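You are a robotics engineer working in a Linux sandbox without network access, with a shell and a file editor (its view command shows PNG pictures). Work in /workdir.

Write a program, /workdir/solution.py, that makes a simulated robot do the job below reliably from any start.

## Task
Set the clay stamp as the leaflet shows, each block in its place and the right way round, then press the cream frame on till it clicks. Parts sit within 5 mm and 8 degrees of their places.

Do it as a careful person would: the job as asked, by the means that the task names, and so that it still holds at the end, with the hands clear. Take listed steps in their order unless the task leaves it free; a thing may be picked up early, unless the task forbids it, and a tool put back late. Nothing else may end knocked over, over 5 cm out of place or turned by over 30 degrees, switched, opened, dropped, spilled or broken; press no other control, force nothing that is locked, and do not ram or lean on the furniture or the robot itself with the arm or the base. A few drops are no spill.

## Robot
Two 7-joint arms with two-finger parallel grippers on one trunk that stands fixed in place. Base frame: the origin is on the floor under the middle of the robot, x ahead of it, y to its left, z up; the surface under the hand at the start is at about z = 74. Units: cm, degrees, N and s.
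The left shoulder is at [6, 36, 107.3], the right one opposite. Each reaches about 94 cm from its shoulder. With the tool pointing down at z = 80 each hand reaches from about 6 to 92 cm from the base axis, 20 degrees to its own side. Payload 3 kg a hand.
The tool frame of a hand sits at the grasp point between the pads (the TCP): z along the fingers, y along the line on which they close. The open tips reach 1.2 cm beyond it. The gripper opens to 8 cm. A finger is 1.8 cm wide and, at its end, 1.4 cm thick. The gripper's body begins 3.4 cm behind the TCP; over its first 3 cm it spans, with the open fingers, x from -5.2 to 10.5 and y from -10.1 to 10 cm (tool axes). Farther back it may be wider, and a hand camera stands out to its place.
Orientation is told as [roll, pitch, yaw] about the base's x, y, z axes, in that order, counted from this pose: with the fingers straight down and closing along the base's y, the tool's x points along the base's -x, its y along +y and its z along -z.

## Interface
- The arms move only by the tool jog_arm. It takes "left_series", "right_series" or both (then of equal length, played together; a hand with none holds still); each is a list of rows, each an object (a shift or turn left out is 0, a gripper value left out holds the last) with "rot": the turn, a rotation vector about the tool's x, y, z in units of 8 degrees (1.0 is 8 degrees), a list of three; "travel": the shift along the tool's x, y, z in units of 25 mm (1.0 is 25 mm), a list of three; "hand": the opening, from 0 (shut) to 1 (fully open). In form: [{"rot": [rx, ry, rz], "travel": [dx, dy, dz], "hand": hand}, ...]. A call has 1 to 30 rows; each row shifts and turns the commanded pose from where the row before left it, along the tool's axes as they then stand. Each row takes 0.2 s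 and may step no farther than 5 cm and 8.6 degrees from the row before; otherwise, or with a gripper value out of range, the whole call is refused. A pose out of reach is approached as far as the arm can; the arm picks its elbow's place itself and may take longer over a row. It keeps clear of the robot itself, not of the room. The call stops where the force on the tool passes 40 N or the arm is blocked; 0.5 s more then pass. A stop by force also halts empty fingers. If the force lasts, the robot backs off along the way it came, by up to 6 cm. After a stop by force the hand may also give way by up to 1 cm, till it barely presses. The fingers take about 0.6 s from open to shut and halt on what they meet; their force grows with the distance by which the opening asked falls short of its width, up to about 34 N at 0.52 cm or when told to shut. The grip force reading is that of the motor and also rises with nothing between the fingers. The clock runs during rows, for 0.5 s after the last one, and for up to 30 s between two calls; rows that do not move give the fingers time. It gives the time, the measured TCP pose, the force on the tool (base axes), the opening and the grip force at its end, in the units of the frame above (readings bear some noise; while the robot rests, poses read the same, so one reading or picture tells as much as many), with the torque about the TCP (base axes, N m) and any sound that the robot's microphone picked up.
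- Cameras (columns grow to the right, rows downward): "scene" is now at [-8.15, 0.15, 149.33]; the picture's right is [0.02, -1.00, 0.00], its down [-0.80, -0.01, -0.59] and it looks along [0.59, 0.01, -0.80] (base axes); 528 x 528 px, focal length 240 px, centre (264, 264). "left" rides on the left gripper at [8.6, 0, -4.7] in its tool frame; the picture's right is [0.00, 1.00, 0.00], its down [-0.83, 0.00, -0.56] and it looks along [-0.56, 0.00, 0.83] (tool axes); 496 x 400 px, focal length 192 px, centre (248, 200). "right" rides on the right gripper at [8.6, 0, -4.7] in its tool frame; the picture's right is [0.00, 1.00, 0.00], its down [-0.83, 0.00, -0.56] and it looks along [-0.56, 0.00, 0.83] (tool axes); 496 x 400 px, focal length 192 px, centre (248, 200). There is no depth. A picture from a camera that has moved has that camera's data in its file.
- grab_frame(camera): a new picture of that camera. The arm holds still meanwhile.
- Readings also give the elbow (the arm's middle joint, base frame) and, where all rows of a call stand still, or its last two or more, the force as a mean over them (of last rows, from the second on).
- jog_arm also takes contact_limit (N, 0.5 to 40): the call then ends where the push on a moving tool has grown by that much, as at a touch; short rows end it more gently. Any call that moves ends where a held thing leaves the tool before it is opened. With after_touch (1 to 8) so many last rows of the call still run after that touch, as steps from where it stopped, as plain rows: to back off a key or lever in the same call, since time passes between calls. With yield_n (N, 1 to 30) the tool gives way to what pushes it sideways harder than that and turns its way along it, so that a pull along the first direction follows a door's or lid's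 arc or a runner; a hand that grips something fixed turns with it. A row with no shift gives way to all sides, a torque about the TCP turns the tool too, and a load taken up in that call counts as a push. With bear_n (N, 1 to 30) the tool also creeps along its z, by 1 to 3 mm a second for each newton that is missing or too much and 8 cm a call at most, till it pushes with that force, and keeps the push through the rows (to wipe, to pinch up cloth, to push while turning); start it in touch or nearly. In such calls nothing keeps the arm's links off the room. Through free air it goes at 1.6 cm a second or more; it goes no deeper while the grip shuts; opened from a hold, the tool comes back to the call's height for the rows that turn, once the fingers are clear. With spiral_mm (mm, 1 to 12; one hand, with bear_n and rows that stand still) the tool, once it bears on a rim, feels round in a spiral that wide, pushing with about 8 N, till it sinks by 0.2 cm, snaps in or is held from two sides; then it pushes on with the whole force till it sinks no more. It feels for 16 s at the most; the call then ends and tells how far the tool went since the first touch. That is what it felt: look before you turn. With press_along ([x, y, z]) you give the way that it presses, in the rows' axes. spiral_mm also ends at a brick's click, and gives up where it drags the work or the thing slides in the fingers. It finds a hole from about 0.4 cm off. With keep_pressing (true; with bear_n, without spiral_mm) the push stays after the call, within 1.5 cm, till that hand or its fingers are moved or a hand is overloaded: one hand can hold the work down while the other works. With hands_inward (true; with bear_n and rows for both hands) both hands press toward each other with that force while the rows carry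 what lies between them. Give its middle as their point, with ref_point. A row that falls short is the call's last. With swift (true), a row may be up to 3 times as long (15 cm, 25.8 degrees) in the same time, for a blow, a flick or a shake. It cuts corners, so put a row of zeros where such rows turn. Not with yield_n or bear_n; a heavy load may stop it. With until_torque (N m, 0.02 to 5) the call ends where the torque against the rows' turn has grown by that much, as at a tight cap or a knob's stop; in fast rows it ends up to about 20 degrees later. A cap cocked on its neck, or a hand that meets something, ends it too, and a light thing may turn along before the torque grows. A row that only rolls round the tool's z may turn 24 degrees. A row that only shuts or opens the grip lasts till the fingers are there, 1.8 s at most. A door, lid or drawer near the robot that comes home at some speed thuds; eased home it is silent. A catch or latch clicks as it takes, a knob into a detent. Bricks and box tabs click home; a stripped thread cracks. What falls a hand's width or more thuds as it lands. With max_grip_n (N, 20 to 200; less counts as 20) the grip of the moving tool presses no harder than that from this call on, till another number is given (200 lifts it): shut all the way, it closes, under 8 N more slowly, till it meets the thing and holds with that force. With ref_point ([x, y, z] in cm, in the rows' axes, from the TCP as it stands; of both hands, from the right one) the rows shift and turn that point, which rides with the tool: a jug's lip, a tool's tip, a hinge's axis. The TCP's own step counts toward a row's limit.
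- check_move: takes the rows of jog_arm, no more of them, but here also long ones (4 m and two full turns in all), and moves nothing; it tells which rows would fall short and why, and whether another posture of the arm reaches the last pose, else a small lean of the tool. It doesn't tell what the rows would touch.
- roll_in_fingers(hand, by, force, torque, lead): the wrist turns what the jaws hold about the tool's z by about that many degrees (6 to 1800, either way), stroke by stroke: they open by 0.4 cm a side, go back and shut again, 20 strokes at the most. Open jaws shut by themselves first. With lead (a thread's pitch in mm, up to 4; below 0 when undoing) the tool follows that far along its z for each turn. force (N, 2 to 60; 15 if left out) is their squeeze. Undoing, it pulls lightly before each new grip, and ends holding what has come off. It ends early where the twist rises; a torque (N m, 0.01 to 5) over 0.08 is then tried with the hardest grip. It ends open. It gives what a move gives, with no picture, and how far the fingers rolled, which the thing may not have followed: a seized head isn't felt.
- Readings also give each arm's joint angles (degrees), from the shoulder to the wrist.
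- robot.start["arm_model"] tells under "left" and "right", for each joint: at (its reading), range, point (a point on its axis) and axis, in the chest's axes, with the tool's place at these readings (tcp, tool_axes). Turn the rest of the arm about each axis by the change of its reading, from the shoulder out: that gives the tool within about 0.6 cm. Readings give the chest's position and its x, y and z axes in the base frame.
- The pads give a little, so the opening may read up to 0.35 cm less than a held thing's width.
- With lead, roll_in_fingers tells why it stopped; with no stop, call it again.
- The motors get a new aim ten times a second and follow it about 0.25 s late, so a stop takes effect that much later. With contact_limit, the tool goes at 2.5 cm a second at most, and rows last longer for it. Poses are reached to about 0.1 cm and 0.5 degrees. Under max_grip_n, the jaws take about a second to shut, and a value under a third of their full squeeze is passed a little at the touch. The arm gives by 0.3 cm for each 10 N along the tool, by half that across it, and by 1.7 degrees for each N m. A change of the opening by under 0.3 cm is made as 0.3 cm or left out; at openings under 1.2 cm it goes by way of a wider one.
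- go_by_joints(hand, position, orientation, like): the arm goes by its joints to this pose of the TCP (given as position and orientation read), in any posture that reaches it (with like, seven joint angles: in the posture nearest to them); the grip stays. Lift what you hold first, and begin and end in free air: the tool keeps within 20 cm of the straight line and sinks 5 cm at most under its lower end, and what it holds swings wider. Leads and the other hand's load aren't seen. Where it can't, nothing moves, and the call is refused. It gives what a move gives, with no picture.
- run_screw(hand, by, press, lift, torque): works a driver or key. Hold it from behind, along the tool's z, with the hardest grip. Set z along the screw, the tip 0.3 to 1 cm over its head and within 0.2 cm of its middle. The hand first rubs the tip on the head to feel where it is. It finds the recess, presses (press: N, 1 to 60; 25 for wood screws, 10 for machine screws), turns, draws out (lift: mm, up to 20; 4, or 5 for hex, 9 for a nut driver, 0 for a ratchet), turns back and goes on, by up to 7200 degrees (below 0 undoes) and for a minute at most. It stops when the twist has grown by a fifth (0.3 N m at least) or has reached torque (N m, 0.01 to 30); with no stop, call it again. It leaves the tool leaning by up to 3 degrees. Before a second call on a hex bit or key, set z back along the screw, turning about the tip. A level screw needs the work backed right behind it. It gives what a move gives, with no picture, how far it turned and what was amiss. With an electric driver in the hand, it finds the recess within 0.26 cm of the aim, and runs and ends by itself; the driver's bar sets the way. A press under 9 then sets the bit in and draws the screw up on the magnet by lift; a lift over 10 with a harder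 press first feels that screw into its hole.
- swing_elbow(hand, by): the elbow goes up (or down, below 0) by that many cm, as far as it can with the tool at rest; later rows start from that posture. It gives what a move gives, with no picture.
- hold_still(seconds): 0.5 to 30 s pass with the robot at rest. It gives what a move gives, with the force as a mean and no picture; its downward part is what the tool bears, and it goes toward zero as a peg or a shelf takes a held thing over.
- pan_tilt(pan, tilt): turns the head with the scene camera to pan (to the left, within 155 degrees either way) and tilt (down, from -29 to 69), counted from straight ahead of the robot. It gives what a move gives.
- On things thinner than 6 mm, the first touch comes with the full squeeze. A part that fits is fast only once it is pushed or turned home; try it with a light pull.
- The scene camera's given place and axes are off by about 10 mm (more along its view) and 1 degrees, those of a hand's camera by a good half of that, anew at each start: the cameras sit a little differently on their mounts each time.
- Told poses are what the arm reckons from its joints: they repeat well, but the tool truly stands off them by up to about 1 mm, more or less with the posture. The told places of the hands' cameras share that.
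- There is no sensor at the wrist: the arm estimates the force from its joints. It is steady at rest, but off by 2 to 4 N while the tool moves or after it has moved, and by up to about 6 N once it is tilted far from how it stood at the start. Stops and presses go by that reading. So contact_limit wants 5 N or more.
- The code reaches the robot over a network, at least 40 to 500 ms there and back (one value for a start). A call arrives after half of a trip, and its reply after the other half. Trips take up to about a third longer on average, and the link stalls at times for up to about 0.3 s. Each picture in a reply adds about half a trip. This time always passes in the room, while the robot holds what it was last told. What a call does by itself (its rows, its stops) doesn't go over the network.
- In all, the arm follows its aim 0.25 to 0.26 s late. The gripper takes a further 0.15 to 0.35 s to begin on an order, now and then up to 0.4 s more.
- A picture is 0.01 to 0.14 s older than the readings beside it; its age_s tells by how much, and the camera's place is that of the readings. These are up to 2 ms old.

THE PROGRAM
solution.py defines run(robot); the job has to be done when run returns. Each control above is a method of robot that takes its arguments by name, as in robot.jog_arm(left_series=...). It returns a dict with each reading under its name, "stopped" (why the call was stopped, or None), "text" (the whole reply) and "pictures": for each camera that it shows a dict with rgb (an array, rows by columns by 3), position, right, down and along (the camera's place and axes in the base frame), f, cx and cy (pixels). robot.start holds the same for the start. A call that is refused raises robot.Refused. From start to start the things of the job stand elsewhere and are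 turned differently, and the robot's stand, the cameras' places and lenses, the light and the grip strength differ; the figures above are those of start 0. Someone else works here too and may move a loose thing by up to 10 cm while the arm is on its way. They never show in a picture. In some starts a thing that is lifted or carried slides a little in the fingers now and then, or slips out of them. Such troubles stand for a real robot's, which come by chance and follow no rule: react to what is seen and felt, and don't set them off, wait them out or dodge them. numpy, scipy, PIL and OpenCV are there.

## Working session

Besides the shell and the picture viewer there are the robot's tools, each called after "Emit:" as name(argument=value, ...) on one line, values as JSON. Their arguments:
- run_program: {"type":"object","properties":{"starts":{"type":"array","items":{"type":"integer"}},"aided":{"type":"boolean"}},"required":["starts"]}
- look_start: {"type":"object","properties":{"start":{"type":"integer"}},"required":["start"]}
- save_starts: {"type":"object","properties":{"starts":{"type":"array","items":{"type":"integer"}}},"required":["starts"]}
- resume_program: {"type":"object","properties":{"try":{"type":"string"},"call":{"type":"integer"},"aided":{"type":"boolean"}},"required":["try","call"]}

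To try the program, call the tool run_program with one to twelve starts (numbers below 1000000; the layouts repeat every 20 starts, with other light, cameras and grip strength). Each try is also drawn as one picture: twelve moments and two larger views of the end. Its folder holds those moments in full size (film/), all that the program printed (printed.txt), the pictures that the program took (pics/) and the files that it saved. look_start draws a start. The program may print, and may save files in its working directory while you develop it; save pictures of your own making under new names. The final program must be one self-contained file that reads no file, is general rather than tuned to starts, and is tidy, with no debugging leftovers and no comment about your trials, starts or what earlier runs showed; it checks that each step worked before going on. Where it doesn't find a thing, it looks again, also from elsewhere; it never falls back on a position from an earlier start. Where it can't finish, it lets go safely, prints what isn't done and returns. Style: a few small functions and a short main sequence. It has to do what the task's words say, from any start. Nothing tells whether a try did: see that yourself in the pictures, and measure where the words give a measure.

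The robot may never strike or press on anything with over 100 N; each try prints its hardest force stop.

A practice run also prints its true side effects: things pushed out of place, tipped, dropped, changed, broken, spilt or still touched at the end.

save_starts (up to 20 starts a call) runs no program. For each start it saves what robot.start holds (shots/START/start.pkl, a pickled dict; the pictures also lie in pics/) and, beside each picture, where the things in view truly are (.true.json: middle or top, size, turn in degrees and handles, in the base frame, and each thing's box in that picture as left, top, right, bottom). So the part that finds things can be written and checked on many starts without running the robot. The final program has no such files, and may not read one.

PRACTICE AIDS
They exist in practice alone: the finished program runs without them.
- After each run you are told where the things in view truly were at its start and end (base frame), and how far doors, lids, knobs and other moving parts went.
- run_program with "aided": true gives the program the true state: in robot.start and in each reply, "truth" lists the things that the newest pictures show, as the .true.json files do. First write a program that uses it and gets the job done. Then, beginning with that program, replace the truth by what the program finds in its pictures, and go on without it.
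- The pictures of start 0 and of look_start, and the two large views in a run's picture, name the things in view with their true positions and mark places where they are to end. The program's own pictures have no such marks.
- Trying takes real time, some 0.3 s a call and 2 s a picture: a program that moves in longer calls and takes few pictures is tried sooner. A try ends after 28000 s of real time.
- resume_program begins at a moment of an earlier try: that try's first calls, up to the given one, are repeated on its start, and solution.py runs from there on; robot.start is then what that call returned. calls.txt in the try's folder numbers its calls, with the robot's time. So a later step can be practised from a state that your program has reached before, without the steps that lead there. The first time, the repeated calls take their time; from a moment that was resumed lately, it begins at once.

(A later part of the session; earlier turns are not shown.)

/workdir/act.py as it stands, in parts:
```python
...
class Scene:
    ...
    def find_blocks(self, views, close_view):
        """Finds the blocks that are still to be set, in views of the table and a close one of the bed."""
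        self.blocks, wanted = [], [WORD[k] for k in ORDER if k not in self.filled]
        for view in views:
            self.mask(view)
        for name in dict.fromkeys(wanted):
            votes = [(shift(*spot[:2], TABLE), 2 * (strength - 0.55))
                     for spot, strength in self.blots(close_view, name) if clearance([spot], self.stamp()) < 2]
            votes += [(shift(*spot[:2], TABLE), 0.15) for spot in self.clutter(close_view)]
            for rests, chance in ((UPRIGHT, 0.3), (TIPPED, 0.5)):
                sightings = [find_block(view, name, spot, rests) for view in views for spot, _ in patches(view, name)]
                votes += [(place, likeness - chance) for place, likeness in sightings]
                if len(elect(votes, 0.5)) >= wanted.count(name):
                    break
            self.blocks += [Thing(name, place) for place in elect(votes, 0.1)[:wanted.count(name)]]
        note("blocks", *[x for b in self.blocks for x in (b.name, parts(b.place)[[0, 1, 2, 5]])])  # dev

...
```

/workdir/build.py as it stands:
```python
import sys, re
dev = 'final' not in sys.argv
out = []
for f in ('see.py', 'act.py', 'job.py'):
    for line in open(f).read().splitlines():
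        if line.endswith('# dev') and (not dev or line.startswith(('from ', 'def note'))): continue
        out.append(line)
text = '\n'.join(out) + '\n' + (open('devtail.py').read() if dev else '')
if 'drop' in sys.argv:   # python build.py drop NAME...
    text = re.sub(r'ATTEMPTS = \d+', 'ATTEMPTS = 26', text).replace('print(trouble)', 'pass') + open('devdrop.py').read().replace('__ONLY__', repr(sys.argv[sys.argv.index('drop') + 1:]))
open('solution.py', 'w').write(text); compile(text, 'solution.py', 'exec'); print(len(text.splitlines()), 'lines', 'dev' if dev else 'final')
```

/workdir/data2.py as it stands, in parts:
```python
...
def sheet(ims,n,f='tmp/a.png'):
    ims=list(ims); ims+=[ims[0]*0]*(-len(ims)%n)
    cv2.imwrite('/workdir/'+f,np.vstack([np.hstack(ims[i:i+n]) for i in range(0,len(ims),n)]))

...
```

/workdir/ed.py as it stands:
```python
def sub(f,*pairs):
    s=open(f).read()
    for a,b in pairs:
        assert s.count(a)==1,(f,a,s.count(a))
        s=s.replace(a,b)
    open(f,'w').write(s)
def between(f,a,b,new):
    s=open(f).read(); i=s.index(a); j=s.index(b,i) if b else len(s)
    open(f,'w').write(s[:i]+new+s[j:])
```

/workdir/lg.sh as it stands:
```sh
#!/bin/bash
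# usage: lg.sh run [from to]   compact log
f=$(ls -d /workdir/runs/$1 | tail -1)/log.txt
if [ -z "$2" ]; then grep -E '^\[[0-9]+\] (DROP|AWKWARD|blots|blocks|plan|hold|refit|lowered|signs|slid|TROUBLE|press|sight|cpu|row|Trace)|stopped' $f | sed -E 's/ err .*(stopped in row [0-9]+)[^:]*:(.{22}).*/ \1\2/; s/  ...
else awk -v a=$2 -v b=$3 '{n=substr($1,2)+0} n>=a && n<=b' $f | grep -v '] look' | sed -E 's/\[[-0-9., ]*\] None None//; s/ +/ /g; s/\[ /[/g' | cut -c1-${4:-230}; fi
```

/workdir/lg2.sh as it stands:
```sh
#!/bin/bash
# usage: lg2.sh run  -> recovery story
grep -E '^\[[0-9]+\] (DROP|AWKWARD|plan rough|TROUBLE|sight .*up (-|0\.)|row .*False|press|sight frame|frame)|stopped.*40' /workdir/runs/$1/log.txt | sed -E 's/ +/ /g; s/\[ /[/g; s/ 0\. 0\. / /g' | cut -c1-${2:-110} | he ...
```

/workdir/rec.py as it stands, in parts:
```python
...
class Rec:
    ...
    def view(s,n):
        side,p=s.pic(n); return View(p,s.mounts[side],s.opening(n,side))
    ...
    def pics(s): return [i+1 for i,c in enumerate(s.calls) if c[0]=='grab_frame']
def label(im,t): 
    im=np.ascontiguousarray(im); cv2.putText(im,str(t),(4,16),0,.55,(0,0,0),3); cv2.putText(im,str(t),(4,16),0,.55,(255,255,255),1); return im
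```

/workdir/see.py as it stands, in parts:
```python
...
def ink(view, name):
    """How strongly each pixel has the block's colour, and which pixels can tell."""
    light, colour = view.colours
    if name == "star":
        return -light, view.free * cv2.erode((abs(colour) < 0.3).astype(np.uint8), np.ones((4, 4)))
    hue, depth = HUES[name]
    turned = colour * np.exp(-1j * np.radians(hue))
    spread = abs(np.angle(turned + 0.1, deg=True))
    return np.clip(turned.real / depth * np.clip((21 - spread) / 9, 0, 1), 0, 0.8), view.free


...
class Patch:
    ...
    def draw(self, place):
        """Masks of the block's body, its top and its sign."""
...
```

```bash
cd /workdir && cat > /tmp/e4.py <<'EOF'
import sys; sys.path.insert(0,'/workdir')
from ed import *
sub('see.py',("return -light, view.free","return -light - 1.5 * colour.imag, view.free"))
sub('act.py',("2 * (strength - 0.55))","strength - (0.55 if name == \"star\" else 0.3))"))
EOF
python /tmp/e4.py
python build.py drop frame
```

```text
1172 lines dev
```

Emit:
run_program(starts=[61,62,67,68,72,76], aided=true)

```text
start 61: the program ran to its end; ended at 389 s after 183 calls; force stops 0; side effects: none; picture: runs/022_start61/film.png
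truly, at the start (base frame, cm): steel stamp bed middle [61.7, -4.9, 75.6], turned -126.0 degrees; star block middle [71.6, 12.3, 75.6], turned 40.0 degrees; letter block middle [68.5, -27.0, 75.6], turned -135.0 degrees; letter block middle [57.1, 14.7, 75.6], turned -123.0 degrees; letter block middle [71.6, -38.0, 75.6], turned 0.0 degrees; letter block middle [87.5, 11.8, 75.6], turned 23.0 degrees; letter block middle [63.0, -25.0, 75.6], turned -101.0 degrees; letter block middle [57.1, 8.9, 75.6], turned -87.0 degrees; letter block middle [68.6, -19.3, 75.6], turned 77.0 degrees; letter block middle [71.8, 28.9, 75.6], turned -117.0 degrees; star block middle [50.9, -29.9, 75.6], turned 106.0 degrees; keeper frame middle [77.5, -8.8, 75.8], turned -95.0 degrees; frame rest middle [77.5, -8.8, 74.6], turned -95.0 degrees
truly, at the end (base frame, cm): steel stamp bed middle [61.7, -4.9, 75.6], turned -126.0 degrees; star block middle [57.0, -11.6, 76.8], turned -126.0 degrees; letter block middle [58.0, -10.1, 76.8], turned -126.0 degrees; letter block middle [59.1, -8.7, 76.8], turned -126.0 degrees; letter block middle [60.1, -7.3, 76.8], turned -126.0 degrees; letter block middle [94.4, 17.1, 75.6], turned 23.0 degrees; letter block middle [63.0, -25.0, 75.6], turned -101.0 degrees; letter block middle [57.1, 8.9, 75.6], turned -87.0 degrees; letter block middle [68.6, -19.3, 75.6], turned 77.0 degrees; letter block middle [71.8, 28.9, 75.6], turned -117.0 degrees; star block middle [50.9, -29.9, 75.6], turned 106.0 degrees; keeper frame middle [77.5, -8.8, 75.8], turned -95.0 degrees; frame rest middle [77.5, -8.8, 74.6], turned -95.0 degrees; stamp leaflet middle [96.7, -17.4, 87.3], turned -101.0 degrees
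  ~~~~^^^^^^^^^^^^^^^^^^^^
  File "solution.py", line 1172, in note
    raise RuntimeError("stuck")
RuntimeError: stuck

start 62: the program ran to its end; ended at 1346 s after 680 calls; force stops 0; side effects: none; picture: runs/022_start62/film.png
truly, at the start (base frame, cm): steel stamp bed middle [40.9, 5.3, 75.6], turned 60.0 degrees; star block middle [52.9, 30.4, 75.6], turned -90.0 degrees; letter block middle [46.9, -32.4, 75.6], turned -94.0 degrees; letter block middle [43.9, 21.6, 75.6], turned 100.0 degrees; letter block middle [78.7, -26.4, 75.6], turned 92.0 degrees; letter block middle [45.6, 29.7, 75.6], turned -47.0 degrees; letter block middle [41.4, -10.2, 75.6], turned -131.0 degrees; letter block middle [66.7, 13.7, 75.6], turned -70.0 degrees; letter block middle [61.9, -28.4, 75.6], turned 157.0 degrees; letter block middle [53.6, 37.9, 75.6], turned -55.0 degrees; star block middle [41.9, -30.9, 75.6], turned 168.0 degrees; keeper frame middle [71.3, -3.8, 75.7], turned 98.0 degrees; frame rest middle [68.0, -1.0, 74.6], turned -90.0 degrees; small clay petal middle [62.8, 67.8, 77.5], turned -90.0 degrees; clay candle seat middle [69.7, 65.2, 76.1], turned -90.0 degrees
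truly, at the end (base frame, cm): steel stamp bed middle [41.0, 5.3, 75.6], turned 60.0 degrees; star block middle [36.9, -1.7, 76.8], turned -120.0 degrees; letter block middle [44.2, 10.9, 76.8], turned 60.0 degrees; letter block middle [43.3, 9.3, 76.8], turned 60.0 degrees; letter block middle [42.3, 7.7, 76.8], turned 59.0 degrees; letter block middle [41.5, 6.1, 76.8], turned 61.0 degrees; letter block middle [40.5, 4.5, 76.8], turned 60.0 degrees; letter block middle [39.6, 2.8, 76.8], turned -120.0 degrees; letter block middle [38.7, 1.3, 76.8], turned 60.0 degrees; letter block middle [37.8, -0.2, 76.8], turned -120.0 degrees; star block middle [45.0, 12.4, 76.8], turned -120.0 degrees; keeper frame middle [41.0, 5.3, 76.7], turned 60.0 degrees; spacer tube middle [51.5, -80.8, 81.5], turned -90.0 degrees

start 67: the program ran to its end; ended at 942 s after 451 calls; force stops 0; side effects: none; picture: runs/022_start67/film.png
truly, at the start (base frame, cm): steel stamp bed middle [60.4, -3.5, 75.6], turned -168.0 degrees; star block middle [73.0, 20.3, 75.6], turned 141.0 degrees; letter block middle [66.8, -40.8, 75.6], turned -33.0 degrees; letter block middle [72.5, 6.9, 75.6], turned 161.0 degrees; letter block middle [67.9, -29.8, 75.6], turned 59.0 degrees; letter block middle [79.5, 29.2, 75.6], turned 88.0 degrees; letter block middle [58.9, -20.3, 75.6], turned -118.0 degrees; letter block middle [64.2, 10.7, 75.6], turned -5.0 degrees; letter block middle [73.0, -15.2, 75.6], turned -151.0 degrees; letter block middle [55.4, 24.9, 75.6], turned -150.0 degrees; star block middle [47.8, -20.4, 75.6], turned -15.0 degrees; keeper frame middle [79.8, 4.6, 75.8], turned -97.0 degrees
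truly, at the end (base frame, cm): steel stamp bed middle [60.4, -3.5, 75.6], turned -168.0 degrees; star block middle [52.4, -5.3, 76.8], turned -168.0 degrees; letter block middle [54.1, -4.9, 76.8], turned -168.0 degrees; letter block middle [55.8, -4.5, 76.8], turned -168.0 degrees; letter block middle [57.6, -4.1, 76.8], turned -167.0 degrees; letter block middle [59.3, -3.7, 76.8], turned -168.0 degrees; letter block middle [61.2, -3.3, 76.8], turned -168.0 degrees; letter block middle [63.2, -2.8, 76.8], turned 12.0 degrees; letter block middle [64.9, -2.4, 76.8], turned -168.0 degrees; letter block middle [66.6, -2.0, 76.8], turned -168.0 degrees; star block middle [68.3, -1.7, 76.8], turned 12.0 degrees; keeper frame middle [60.5, 0.9, 76.0], turned -168.0 degrees; frame rest middle [79.8, 4.6, 74.6], turned -97.0 degrees; stamp leaflet middle [95.9, -1.6, 87.3], turned -91.0 degrees
  ~~~~^^^^^^^^^^^^^^^^^^^^
  File "solution.py", line 1172, in note
    raise RuntimeError("stuck")
RuntimeError: stuck

start 68: the program ran to its end; ended at 487 s after 268 calls; force stops 0; side effects: none; picture: runs/022_start68/film.png
truly, at the start (base frame, cm): steel stamp bed middle [57.3, -8.9, 75.6], turned 11.0 degrees; star block middle [73.8, 13.9, 75.6], turned -77.0 degrees; letter block middle [61.3, -29.4, 75.6], turned -162.0 degrees; letter block middle [65.5, 28.2, 75.6], turned -27.0 degrees; letter block middle [72.0, -28.5, 75.6], turned -64.0 degrees; letter block middle [75.8, 23.6, 75.6], turned 81.0 degrees; letter block middle [65.7, -24.2, 75.6], turned -122.0 degrees; letter block middle [56.9, 11.8, 75.6], turned -174.0 degrees; letter block middle [59.4, -23.9, 75.6], turned -175.0 degrees; letter block middle [70.6, 35.6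, 75.6], turned 163.0 degrees; star block middle [60.7, -18.7, 75.6], turned 72.0 degrees; keeper frame middle [81.3, -2.6, 75.8], turned -94.0 degrees; frame rest middle [81.3, -2.6, 74.6], turned -94.0 degrees
truly, at the end (base frame, cm): steel stamp bed middle [57.3, -8.9, 75.6], turned 11.0 degrees; star block middle [65.3, -7.3, 76.8], turned -169.0 degrees; letter block middle [63.5, -7.7, 76.8], turned 11.0 degrees; letter block middle [61.8, -8.0, 76.8], turned 11.0 degrees; letter block middle [60.1, -8.3, 76.8], turned 11.0 degrees; letter block middle [58.3, -8.7, 76.8], turned 11.0 degrees; letter block middle [56.3, -9.1, 76.8], turned 11.0 degrees; letter block middle [54.5, -9.5, 76.8], turned -169.0 degrees; letter block middle [52.7, -9.8, 76.8], turned 11.0 degrees; letter block middle [51.0, -10.2, 76.8], turned -169.0 degrees; star block middle [49.3, -10.5, 76.8], turned 11.0 degrees; keeper frame middle [57.3, -8.9, 76.7], turned -169.0 degrees

start 72: the program ran to its end; ended at 822 s after 427 calls; force stops 0; side effects: none; picture: runs/022_start72/film.png
truly, at the start (base frame, cm): steel stamp bed middle [61.4, -10.2, 75.6], turned 12.0 degrees; star block middle [81.4, 12.8, 75.6], turned -80.0 degrees; letter block middle [58.3, -37.2, 75.6], turned -127.0 degrees; letter block middle [55.3, 9.5, 75.6], turned 49.0 degrees; letter block middle [71.8, -25.1, 75.6], turned 63.0 degrees; letter block middle [74.8, 11.9, 75.6], turned -65.0 degrees; letter block middle [65.8, -20.2, 75.6], turned -76.0 degrees; letter block middle [69.1, 3.7, 75.6], turned -21.0 degrees; letter block middle [72.8, -30.9, 75.6], turned -44.0 degrees; letter block middle [66.9, 18.8, 75.6], turned -41.0 degrees; star block middle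 [64.3, -35.8, 75.6], turned -140.0 degrees; keeper frame middle [82.6, -6.7, 75.8], turned -91.0 degrees; frame rest middle [82.6, -6.7, 74.6], turned -91.0 degrees
truly, at the end (base frame, cm): steel stamp bed middle [61.1, -9.2, 75.6], turned 6.0 degrees; star block middle [69.9, -7.7, 77.3], turned 6.0 degrees; letter block middle [45.9, -39.9, 75.6], turned -79.0 degrees; letter block middle [70.1, 27.4, 75.6], turned 101.0 degrees; letter block middle [54.3, 12.5, 75.6], turned 56.0 degrees; letter block middle [53.3, 11.0, 75.6], turned 57.0 degrees; letter block middle [59.3, -9.3, 76.8], turned 7.0 degrees; letter block middle [57.6, -9.5, 76.8], turned 7.0 degrees; letter block middle [55.8, -9.7, 76.8], turned 7.0 degrees; letter block middle [54.1, -9.9, 76.8], turned 7.0 degrees; star block middle [53.7, 39.8, 75.6], turned -122.0 degrees; keeper frame middle [82.6, -6.7, 75.8], turned -91.0 degrees; frame rest middle [82.6, -6.7, 74.6], turned -91.0 degrees; stamp leaflet middle [101.0, -18.1, 87.3], turned -98.0 degrees
  ~~~~^^^^^^^^^^^^^^^^^^^^
  File "solution.py", line 1172, in note
    raise RuntimeError("stuck")
RuntimeError: stuck

start 76: the program ran to its end; ended at 1435 s after 743 calls; force stops 0; side effects: none; picture: runs/022_start76/film.png
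truly, at the start (base frame, cm): steel stamp bed middle [55.8, -4.8, 75.6], turned 161.0 degrees; star block middle [68.1, 15.5, 75.6], turned -154.0 degrees; letter block middle [42.1, -35.4, 75.6], turned 163.0 degrees; letter block middle [66.6, 5.4, 75.6], turned 60.0 degrees; letter block middle [81.1, -30.3, 75.6], turned 143.0 degrees; letter block middle [62.7, 19.7, 75.6], turned 65.0 degrees; letter block middle [59.2, -20.1, 75.6], turned -117.0 degrees; letter block middle [61.6, 9.4, 75.6], turned 23.0 degrees; letter block middle [75.4, -28.5, 75.6], turned 141.0 degrees; letter block middle [56.5, 24.2, 75.6], turned 21.0 degrees; star block middle [47.6, -22.3, 75.6], turned -78.0 degrees; keeper frame middle [73.0, -6.0, 75.8], turned -90.0 degrees; frame rest middle [73.0, -6.0, 74.6], turned -90.0 degrees
truly, at the end (base frame, cm): steel stamp bed middle [55.5, -5.1, 75.6], turned 162.0 degrees; star block middle [47.8, -2.6, 76.8], turned 162.0 degrees; letter block middle [49.5, -3.1, 76.8], turned 162.0 degrees; letter block middle [51.1, -3.7, 76.8], turned 162.0 degrees; letter block middle [52.8, -4.2, 76.8], turned 162.0 degrees; letter block middle [54.5, -4.8, 76.8], turned 162.0 degrees; letter block middle [56.3, -5.3, 76.8], turned 161.0 degrees; letter block middle [58.3, -6.0, 76.8], turned -19.0 degrees; letter block middle [59.9, -6.6, 76.8], turned 162.0 degrees; letter block middle [61.6, -7.1, 76.8], turned 162.0 degrees; star block middle [63.3, -7.7, 76.8], turned -18.0 degrees; keeper frame middle [55.5, -5.1, 76.7], turned 162.0 degrees
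```

```bash
cd /workdir
./lg.sh 022_start61 | tail -14; echo; ./lg.sh 022_start72 | awk '{n=substr($1,2)+0} n>=60 && n<=260' | grep -v "row star 0.4" | cut -c1-125 | head -90
```

```text
[158] row star 0.85 0.86 0.00 0.05 True
[158] blocks star [50.84 -30.14 74. 105.52] O [72.34 28.67 74. 61.09] V [68.56 -19.2 74. 70.93] I [56.97 8.98 74. 91.92] T [63.14 -25.2 74. -100.5 ]
[158] TROUBLE the A block was not found
[181] refit bed [-0.08 0.36 0. 0. 0. 0.24] 0.59
[183] refit bed [-0.06 0.24 0. 0. 0. -0.41] 0.71
[183] row star 0.46 0.46 0.20 -0.20 False
[183] row E 0.76 0.47 -0.05 -0.05 True
[183] row R 0.76 0.57 0.00 -0.05 True
[183] row C 0.82 0.53 0.05 -0.05 True
[183] row star 0.88 0.87 0.05 -0.05 True
[183] blocks star [50.88 -30.07 74. 106.67] O [72.29 28.73 74. 62.72] V [68.81 -19.61 74. 77.37] I [57. 8.95 74. 92.15] T [62.92 -24.92 74. 80.74]
[183] TROUBLE the A block was not found
[183] Traceback (most recent call last):
[183] cpu 87.28

[69] refit bed [-0.23 -0.25 0. 0. 0. -0.33] 0.71
[71] refit bed [0.08 0.09 0. 0. 0. 0.49] 0.67
[71] row star 0.91 0.91 -0.05 -0.05 True
[71] blocks C [58.17 -28.95 74. -117.31] R [55.09 9.68 74. 49.31] E [72.24 -25.24 74. -123.44] A [75.17 11.91 74. -73.36] sta
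[71] plan C right [-0.2 0. 2.3 0. 0. 180. ] direct
[73] sight C 0.92@[58.2 -29. 74. ] up 1.0 -117
[73] plan C right [-0.2 0. 2.3 0. 0. 180. ] direct
[79] hold C [0.04 0. 0.03 -0. -0.76 0. ] 1
[79] refit bed [-0.05 -0.05 0. 0. 0. 0.35] 0.77
[81] lowered 0 [-0.23 0.02 -0.02 0.3 0.24 0.29]
[82] move right [67.94 -8.86 77.62 0. -0.76 -167.49] stopped in row 9 the force on the tool
[82] slid 8 [-0.09 0.04 0.13 0.3 0.24 0.29]
[84] plan R right [-0.2 0. 2.3 0. 0. 0. ] direct
[89] sight R 0.92@[55.3 9.5 74. ] up 1.0 49
[89] plan R right [-0.2 0. 2.3 0. 0. 0. ] direct
[95] hold R [0. 0. 0.04 0. -0.02 0. ] 1
[95] refit bed [-0.07 0.11 0. 0. 0. -0.67] 0.74
[97] lowered 0 [0.01 0.02 0.05 0.1 -0.32 0.16]
[98] move right [66.12 -9.2 77.61 0. 0.02 11.84] stopped in row 7 the force on the tool
[98] slid 7 [0.03 0.02 0.09 0. -0.22 -0.24]
[100] plan E right [-0.2 0. 2.3 0. 0. 180. ] direct
[102] sight E 0.76@[71.9 -25.1 74. ] up 1.0 62
[102] plan E right [-0.2 0. 2.3 0. 0. 0. ] direct
[108] hold E [-0.04 0. 0.07 -0. 0.79 0. ] 1
[108] refit bed [0.05 0.02 0. 0. 0. -0.01] 0.73
[110] lowered 0 [0.1 -0.01 0.05 0.3 -0.01 -0.03]
[111] move right [64.43 -9.54 77.58 -0. -0.79 11.83] stopped in row 8 the force on the tool
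[111] slid 6 [0.04 -0.02 0.14 0.3 -0.01 -0.03]
[113] plan A left [-0.2 0. 2.3 0. 0. 0. ] direct
[116] sight A 0.83@[74.7 11.9 74. ] up 1.0 -65
[116] plan A left [-0.2 0. 2.3 0. 0. 0. ] direct
[122] hold A [-0.06 -0. -0.05 -0. 1.33 0. ] 1
[122] refit bed [0.13 0.01 0. 0. 0. 0.39] 0.72
[124] lowered 0 [0.01 -0.05 0.05 -0. 0.03 0.17]
[125] move left [62.82 -9.86 77.69 0. -1.33 12.23] stopped in row 9 the force on the tool
[125] slid 5 [0.03 0. 0.13 -0. 0.23 0.07]
[127] plan star right [0.2 0. 2.3 0. 0. 0. ] direct
[132] sight star 0.84@[64.3 -35.9 74. ] up 1.0 40
[132] plan star right [0.2 0. 2.3 0. 0. 0. ] direct
[138] hold star [0.04 0. 0.02 -0. -0.86 0. ] 1
[138] refit bed [-0.1 0. 0. 0. 0. -0.5] 0.67
[140] lowered 0 [0. -0.03 0.03 0. -0.16 -0.23]
[141] move right [53.27 -11.85 77.63 0. 0.86 11.73] stopped in row 8 the force on the tool
[141] slid 0 [0.05 -0.01 0.23 0. -0.16 -0.23]
[143] plan O left [0.2 0. 2.3 0. 0. 0. ] direct
[148] sight O 0.89@[66.9 18.7 74. ] up 1.0 139
[148] plan O left [0.2 0. 2.3 0. 0. 0. ] direct
[154] hold O [-0.04 0. -0.01 0. 0.79 0. ] 1
[154] refit bed [0.1 0. 0. 0. 0. 0.08] 0.76
[156] lowered 0 [0.14 -0.02 -0.04 0.1 -0.21 0.19]
[157] move left [55.12 -11.47 77.66 -0. -0.79 11.81] stopped in row 9 the force on the tool
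[157] slid 1 [-0.11 0.02 0.18 0.1 -0.21 0.19]
[159] plan V right [0.2 0. 2.3 0. 0. 0. ] direct
[164] sight V 0.94@[72.8 -30.9 74. ] up 1.0 -43
[164] plan V right [0.2 0. 2.3 0. 0. 0. ] direct
[170] hold V [-0.04 0. -0.01 -0. 0.75 0. ] 1
[170] refit bed [-0.22 0.05 0. 0. 0. 0.04] 0.65
[172] lowered 0 [0.15 -0.04 -0.01 -0. -0.25 0.15]
[173] move right [56.63 -11.11 77.66 0. -0.75 11.85] stopped in row 6 the force on the tool
[173] slid 2 [0.17 -0.05 0.11 0. -0.15 0.15]
[175] plan I left [0.2 0. 2.3 0. 0. 0. ] direct
[178] sight I 0.91@[69.1 3.7 74. ] up 1.0 160
[178] plan I left [0.2 0. 2.3 0. 0. 0. ] direct
[184] hold I [-0.08 0. -0.04 -0. 1.59 0. ] 1
[184] refit bed [0.23 -0.13 0. 0. 0. 0.45] 0.62
[186] lowered 0 [0.05 0.04 -0.03 -0. -0.41 0.19]
[187] move left [58.63 -10.85 77.69 0. -1.59 12.31] stopped in row 9 the force on the tool
[187] slid 3 [-0.04 0.05 0.14 -0.1 -0.41 0.19]
[189] plan T right [0. 0. 2.3 0. 0. 0. ] direct
[192] sight T 0.92@[65.9 -20.2 74. ] up 1.0 -76
[192] plan T right [0. 0. 2.3 0. 0. 0. ] direct
[198] hold T [-0.01 0. 0.13 -0. 0.26 -0. ] 1
[198] refit bed [-0.14 0.11 0. 0. 0. -0.44] 0.64
[200] lowered 0 [0.09 -0.04 -0.08 -0.2 -0.14 0.44]
[204] refit bed [0.08 -0.18 0. 0. 0. 0.17] 0.56
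[204] row star 0.88 0.87 0.00 0.00 True
[204] row O 0.72 0.72 0.00 0.05 True
[204] row V 0.84 0.39 0.00 -0.05 True
[204] row I 0.89 0.88 0.00 -0.05 True
[204] row T 0.83 0.63 0.10 0.05 True
[204] row A 0.91 0.33 0.00 0.00 True
[204] row E 0.73 0.42 -0.10 0.00 True
[204] row R 0.85 0.58 -0.05 -0.05 True
[204] row C 0.90 0.58 -0.05 0.00 True
[204] row star 0.92 0.92 -0.05 -0.05 True
[204] plan frame right [-4. 1.89 1.52 0. -12. 0. ] [70. 12. 74. 0. 0. 88.37]
[206] sight frame [82.58 -6.8 75.3 3.03 0.12 88.97] 0.64
[206] plan frame right [-1.5 1.89 1.63 0. -25. 0. ] [70. 12. 74. 0. 0. 88.96]
[208] sight frame [82.6 -7.1 75.17 1.81 0.37 89.01] 0.72
[208] plan frame right [-4. 1.89 1.52 0. -12. 0. ] [70. 12. 74. 0. 0. 89.]
```

```bash
cd /workdir && ./lg.sh 022_start72 208 228 170; ./lg2.sh 022_start72 120 100 | awk '{n=substr($1,2)+0} n>=228' | head -30; ./lg.sh 022_start61 | awk '{n=substr($1,2)+0} n>=66 && n<=112' | grep -E "plan|sight|AWK|TROU|blocks|blots"
```

```text
[208] sight frame [82.6 -7.1 75.17 1.81 0.37 89.01] 0.72
[208] plan frame right [-4. 1.89 1.52 0. -12. 0. ] [70. 12. 74. 0. 0. 89.]
[209] move right [40. -42. 100. 0. 0. 0.] err [-0.18 0.05 -0.11 -0.2 0.2 0. ] F [0.3, 0.7, -1.2] 8.01 
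[210] move right [40. -42. 100. 0. 0. 0.] err [-0.07 -0.05 -0.02 -0.2 0.2 0. ] F [1.2, 2.0, 0.1] 8.01 
[211] straighten [0.3, -31.5, -10.9, 160.3, -7.3, 50.8, -4.3] [-0.02 -0.04 0.02 0. -0.2 0. ]
[212] move right [80.69 -11.06 82.97 1.85 -11.62 88.63] err [-0.12 0.15 0.15 -0.6 0.13 -0.26] F [0.0, 1.5, 0.3] 2.37 
[213] sight frame [82.54 -6.82 75.3 3.2 0.07 88.92] 0.63
[213] plan frame right [-1.5 1.89 1.63 0. -25. 0. ] [70. 12. 74. 0. 0. 88.92]
[214] move right [80.71 -8.29 83.23 3.52 -24.89 87.44] err [-0.05 -0.04 -0.04 0.32 -0.22 0.2 ] F [-0.9, 0.9, -0.8] 2.37 
[215] sight frame [82.68 -6.76 75.09 -0.2 0.22 89.17] 0.70
[215] plan frame right [-4. 1.89 1.52 0. -12. 0. ] [70. 12. 74. 0. 0. 89.17]
[216] move right [80.73 -10.73 82.81 -0.2 -11.78 89.21] err [-0.1 0. -0.03 0. -0.12 0.01] F [0.2, 2.7, -0.9] 2.37 
[217] sight frame [82.62 -6.73 75.23 0.62 -0.22 89.04] 0.62
[217] AWKWARD no steady view of the frame
[217] TROUBLE no steady view of the frame
[219] move right [40. -42. 100. 0. 0. 0.] err [0.06 0.04 0.11 -0.1 -0.2 0. ] F [0.4, 1.5, -0.9] 7.95 
[220] move left [41.19 12.69 99.8 0. 13.77 0. ] err [0.06 -0.11 -0.05 -0.03 0.03 -0.29] F [0.1, 0.9, -1.1] 7.95 
[222] move left [49.46 20.42 103.52 0. 26.71 0. ] err [0.06 -0.25 0.04 -0.16 0.09 -0.09] F [-1.9, 0.9, -1.3] 7.95 
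[224] move left [65.76 21.82 102. -0. 9.7 -0. ] err [0.06 -0.15 0.03 0.07 0.6 -0.39] F [-0.9, 0.1, -0.4] 7.95 
[226] move left [58.48 13.98 99.8 -0. -10.16 0. ] err [0.08 -0.15 -0.04 -0.42 0.16 -0.1 ] F [0.7, -0.1, -1.0] 7.95 
[228] move left [40. 42. 100. 0. 0. 0.] err [0.21 -0.27 -0.07 0.1 0.1 -0.1 ] F [-0.2, 0.5, -1.0] 7.95 
[236] frame [82.5 -6.59 75.1 2.47 -0.23 88.55]
[240] row star 0.30 0.30 0.70 -0.35 False
[240] row O 0.32 0.32 -0.70 0.35 False
[240] row V 0.27 0.21 -0.55 -0.35 False
[240] row I 0.75 0.74 -0.55 -0.35 False
[240] row T 0.41 0.53 0.50 0.35 False
[240] row A 0.31 0.27 0.55 -0.35 False
[240] row E 0.41 0.44 -0.45 -0.35 False
[240] row R 0.37 0.39 0.70 -0.20 False
[240] row C 0.32 0.23 0.70 0.00 False
[240] row star 0.31 0.32 -0.70 -0.35 False
[244] plan rough star left [0.28 -0.28 3.6 135. ] [-10.86 0.23] [54. 40. 74. -123.04]
[259] plan rough star right [-0.57 0.57 3.6 -45. ] [5.68 -0.27] [50. -40. 74. 101.96]
[272] plan rough C right [0. 0. 5.95 180. ] [3.26 -0.28] [58. 12. 74. 11.96]
[278] TROUBLE the fingers missed the C
[297] frame [82.51 -6.59 75.08 2.91 0.19 88.43]
[301] row O 0.74 0.75 -0.20 0.00 False
[301] row V 0.88 0.38 -0.20 -0.10 False
[301] row I 0.92 0.92 -0.20 -0.05 False
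[301] row T 0.81 0.67 -0.40 0.00 False
[301] row A 0.88 0.29 -0.55 0.00 False
[301] row E 0.67 0.41 -0.65 0.00 False
[301] row R 0.83 0.59 -0.60 0.05 False
[301] row C 0.90 0.60 -0.65 0.05 False
[305] plan rough C right [0. 0. 5.95 0. ] [5.6 -0.28] [54. -40. 74. 100.79]
[311] TROUBLE the fingers missed the C
[332] frame [82.48 -6.62 75.09 2.64 -0.16 88.6 ]
[336] row O 0.76 0.76 -0.25 0.00 False
[336] row V 0.84 0.40 -0.30 -0.10 False
[336] row I 0.90 0.90 -0.30 -0.05 False
[67] sight E 0.78@[71.4 -38.1 74. ] up 1.0 -0
[67] plan E right [-0.2 0. 2.3 0. 0. 180. ] direct
[78] plan A left [-0.56 0. 2.6 0. -30. 0. ] [70. 16. 74. 0. 0. 4.17]
[81] sight A 0.02@[90.5 14.5 74. ] up 1.0 97 0.00@[88.8 15.2 75.6] up -0.1 -159
[81] AWKWARD the A block does not stand where it was
[83] blots A
[83] TROUBLE the A block is not where it was
[108] blocks star [50.89 -30.02 74. 106.4 ] O [72.3 28.74 74. 61.56] V [68.8 -19.56 74. 77.52] I [57.01 8.92 74. 93.2 ] T [63.18 -25.19 74. -101.88]
[108] TROUBLE the A block was not found
```

```bash
cd /workdir && grep -E "blocks|locate" runs/022_start61/log.txt | head -20 | grep -E "blocks|\[(8|9)[0-9]\." | cut -c1-330; ./lg.sh 022_start61 77 84 200; grep -E "^\[(236|238|240)\] (bed|refit|leaflet)" runs/022_start72/log.txt; python - <<'EOF'
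from rec import *
ims=[]
r=Rec('022_start61'); print([n for n in r.pics() if n<86])
for n in (2,81,83): ims.append(label(draw(r.view(n),[],k=1),n))
r=Rec('022_start72')
for n in (204,238,240): ims.append(label(draw(r.view(n),[],k=1),n))
sheet(ims,3)
EOF
```

```text
[22] locate 2.37@[87. 12. 74.]
[22] locate 2.37@[87. 12. 74.]
[22] blocks star [72.13 11.78 74.   37.65] star [ 50.81 -30.08  74.   106.03] C [  68.53  -26.89   74.   -139.6 ] R [  56.9    14.77   74.   -121.96] E [ 71.71 -38.54  74.     7.92] A [87.2  12.1  74.    4.17] O [72.28 28.68 74.   61.63] V [ 68.75 -19.62  74.    77.04] I [57.    8.97 74.   92.34] T [ 62.97 -24.98  74.    80.4 ]
[77] fingers 3.35 0.10 
[78] move right [60.27 -7.16 83.71 0. -0.9 53.4 ] err [0.07 -0.09 0.14 -0. 0. 0. ] F [0.0, 0.1, 0.1] 3.35 
[78] plan A left [-0.56 0. 2.6 0. -30. 0. ] [70. 16. 74. 0. 0. 4.17]
[79] move right [40. -42. 100. 0. 0. 0.] err [0.08 -0.04 0.08 -0.5 0. 0.3 ] F [0.8, -0.3, -0.5] 7.96 
[80] move left [86.64 12.06 82.8 -0. -30. 4.17] err [-0.16 0.08 -0.07 0.39 -0.2 -0.2 ] F [1.2, -0.5, 0.3] 3.59 
[81] sight A 0.02@[90.5 14.5 74. ] up 1.0 97 0.00@[88.8 15.2 75.6] up -0.1 -159
[81] AWKWARD the A block does not stand where it was
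[82] move left [79.2 12.1 86. 0. 0. 180. ] err [-0.08 0.15 -0.03 0.5 0.1 0.1 ] F [0.8, -0.7, 0.7] 8.01 
[83] blots A
[83] TROUBLE the A block is not where it was
[236] leaflet [ 91.78 -16.47  74.     0.     0.   -97.79] 0.64
[238] refit bed [ 0.12 -0.19  0.    0.    0.    0.06] 0.76
[238] bed [ 61.47 -10.3   74.     0.     0.    12.04]
[240] refit bed [ 2.68  0.03  0.    0.    0.   -0.07] 0.65
[3, 5, 7, 9, 12, 14, 16, 18, 20, 22, 27, 33, 41, 47, 54, 60, 67, 73, 81, 83, 84]Traceback (most recent call last):
  File "<stdin>", line 4, in <module>
  File "/workdir/rec.py", line 18, in view
    side,p=s.pic(n); return View(p,s.mounts[side],s.opening(n,side))
           ~~~~~^^^
  File "/workdir/rec.py", line 12, in pic
    name,k,r=s.calls[n-1]; side=k['camera']; p=r['pictures'][side]
                                ~^^^^^^^^^^
KeyError: 'camera'
```

View /workdir/tmp/a.png

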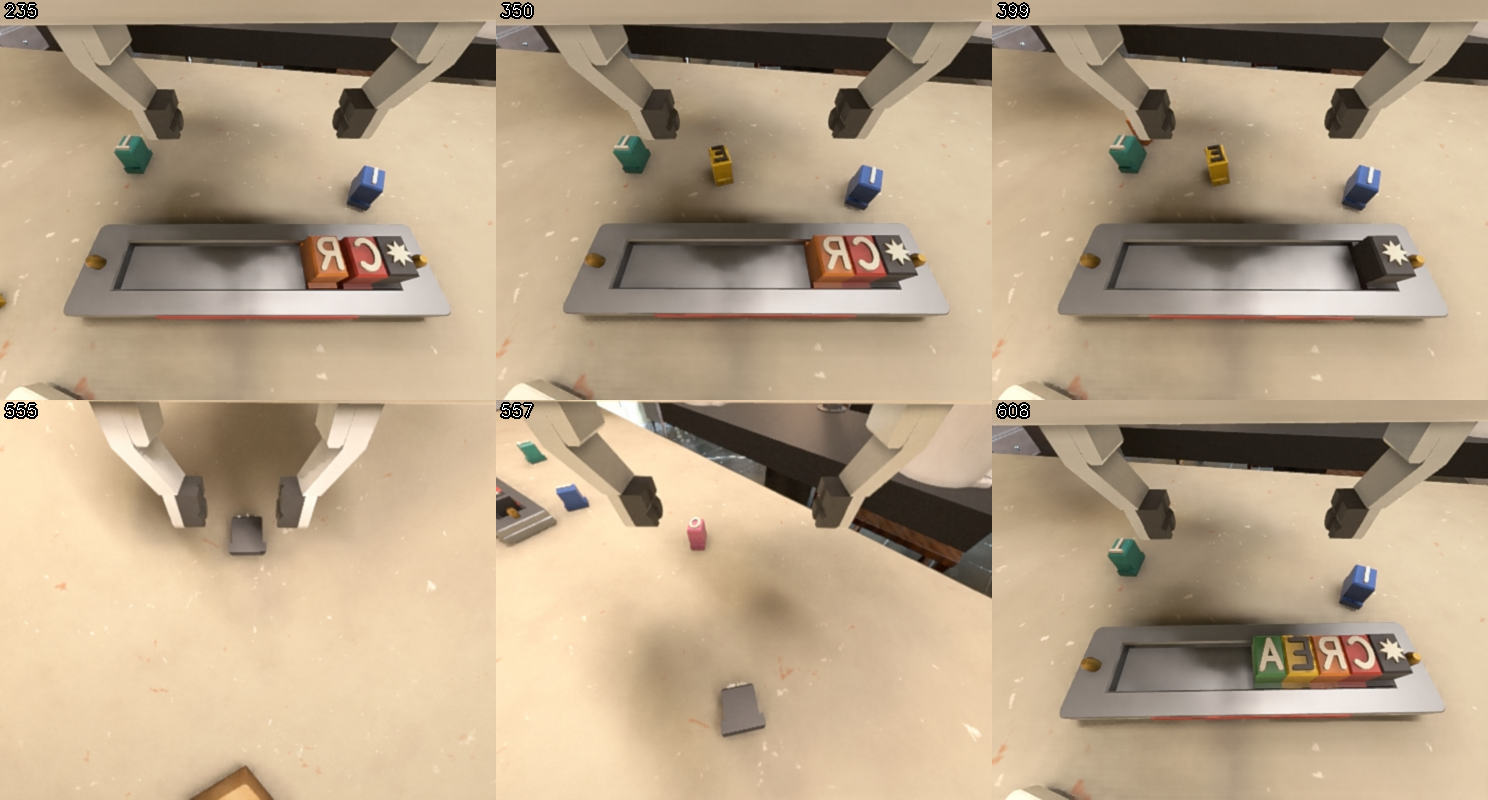

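```bash
cd /workdir && python - <<'EOF'
import warnings; warnings.simplefilter('ignore')
from rec import *
ims=[]
r=Rec('022_start61')
for n in (81,83): ims.append(label(draw(r.view(n),[],k=1),n))
n=[n for n in r.pics() if n>84][2]; ims.append(label(draw(r.view(n),[],k=1),n))
r=Rec('022_start72')
for n in (204,238,240): ims.append(label(draw(r.view(n),[],k=1),n))
sheet(ims,3)
EOF
```

```text
(no output)
```

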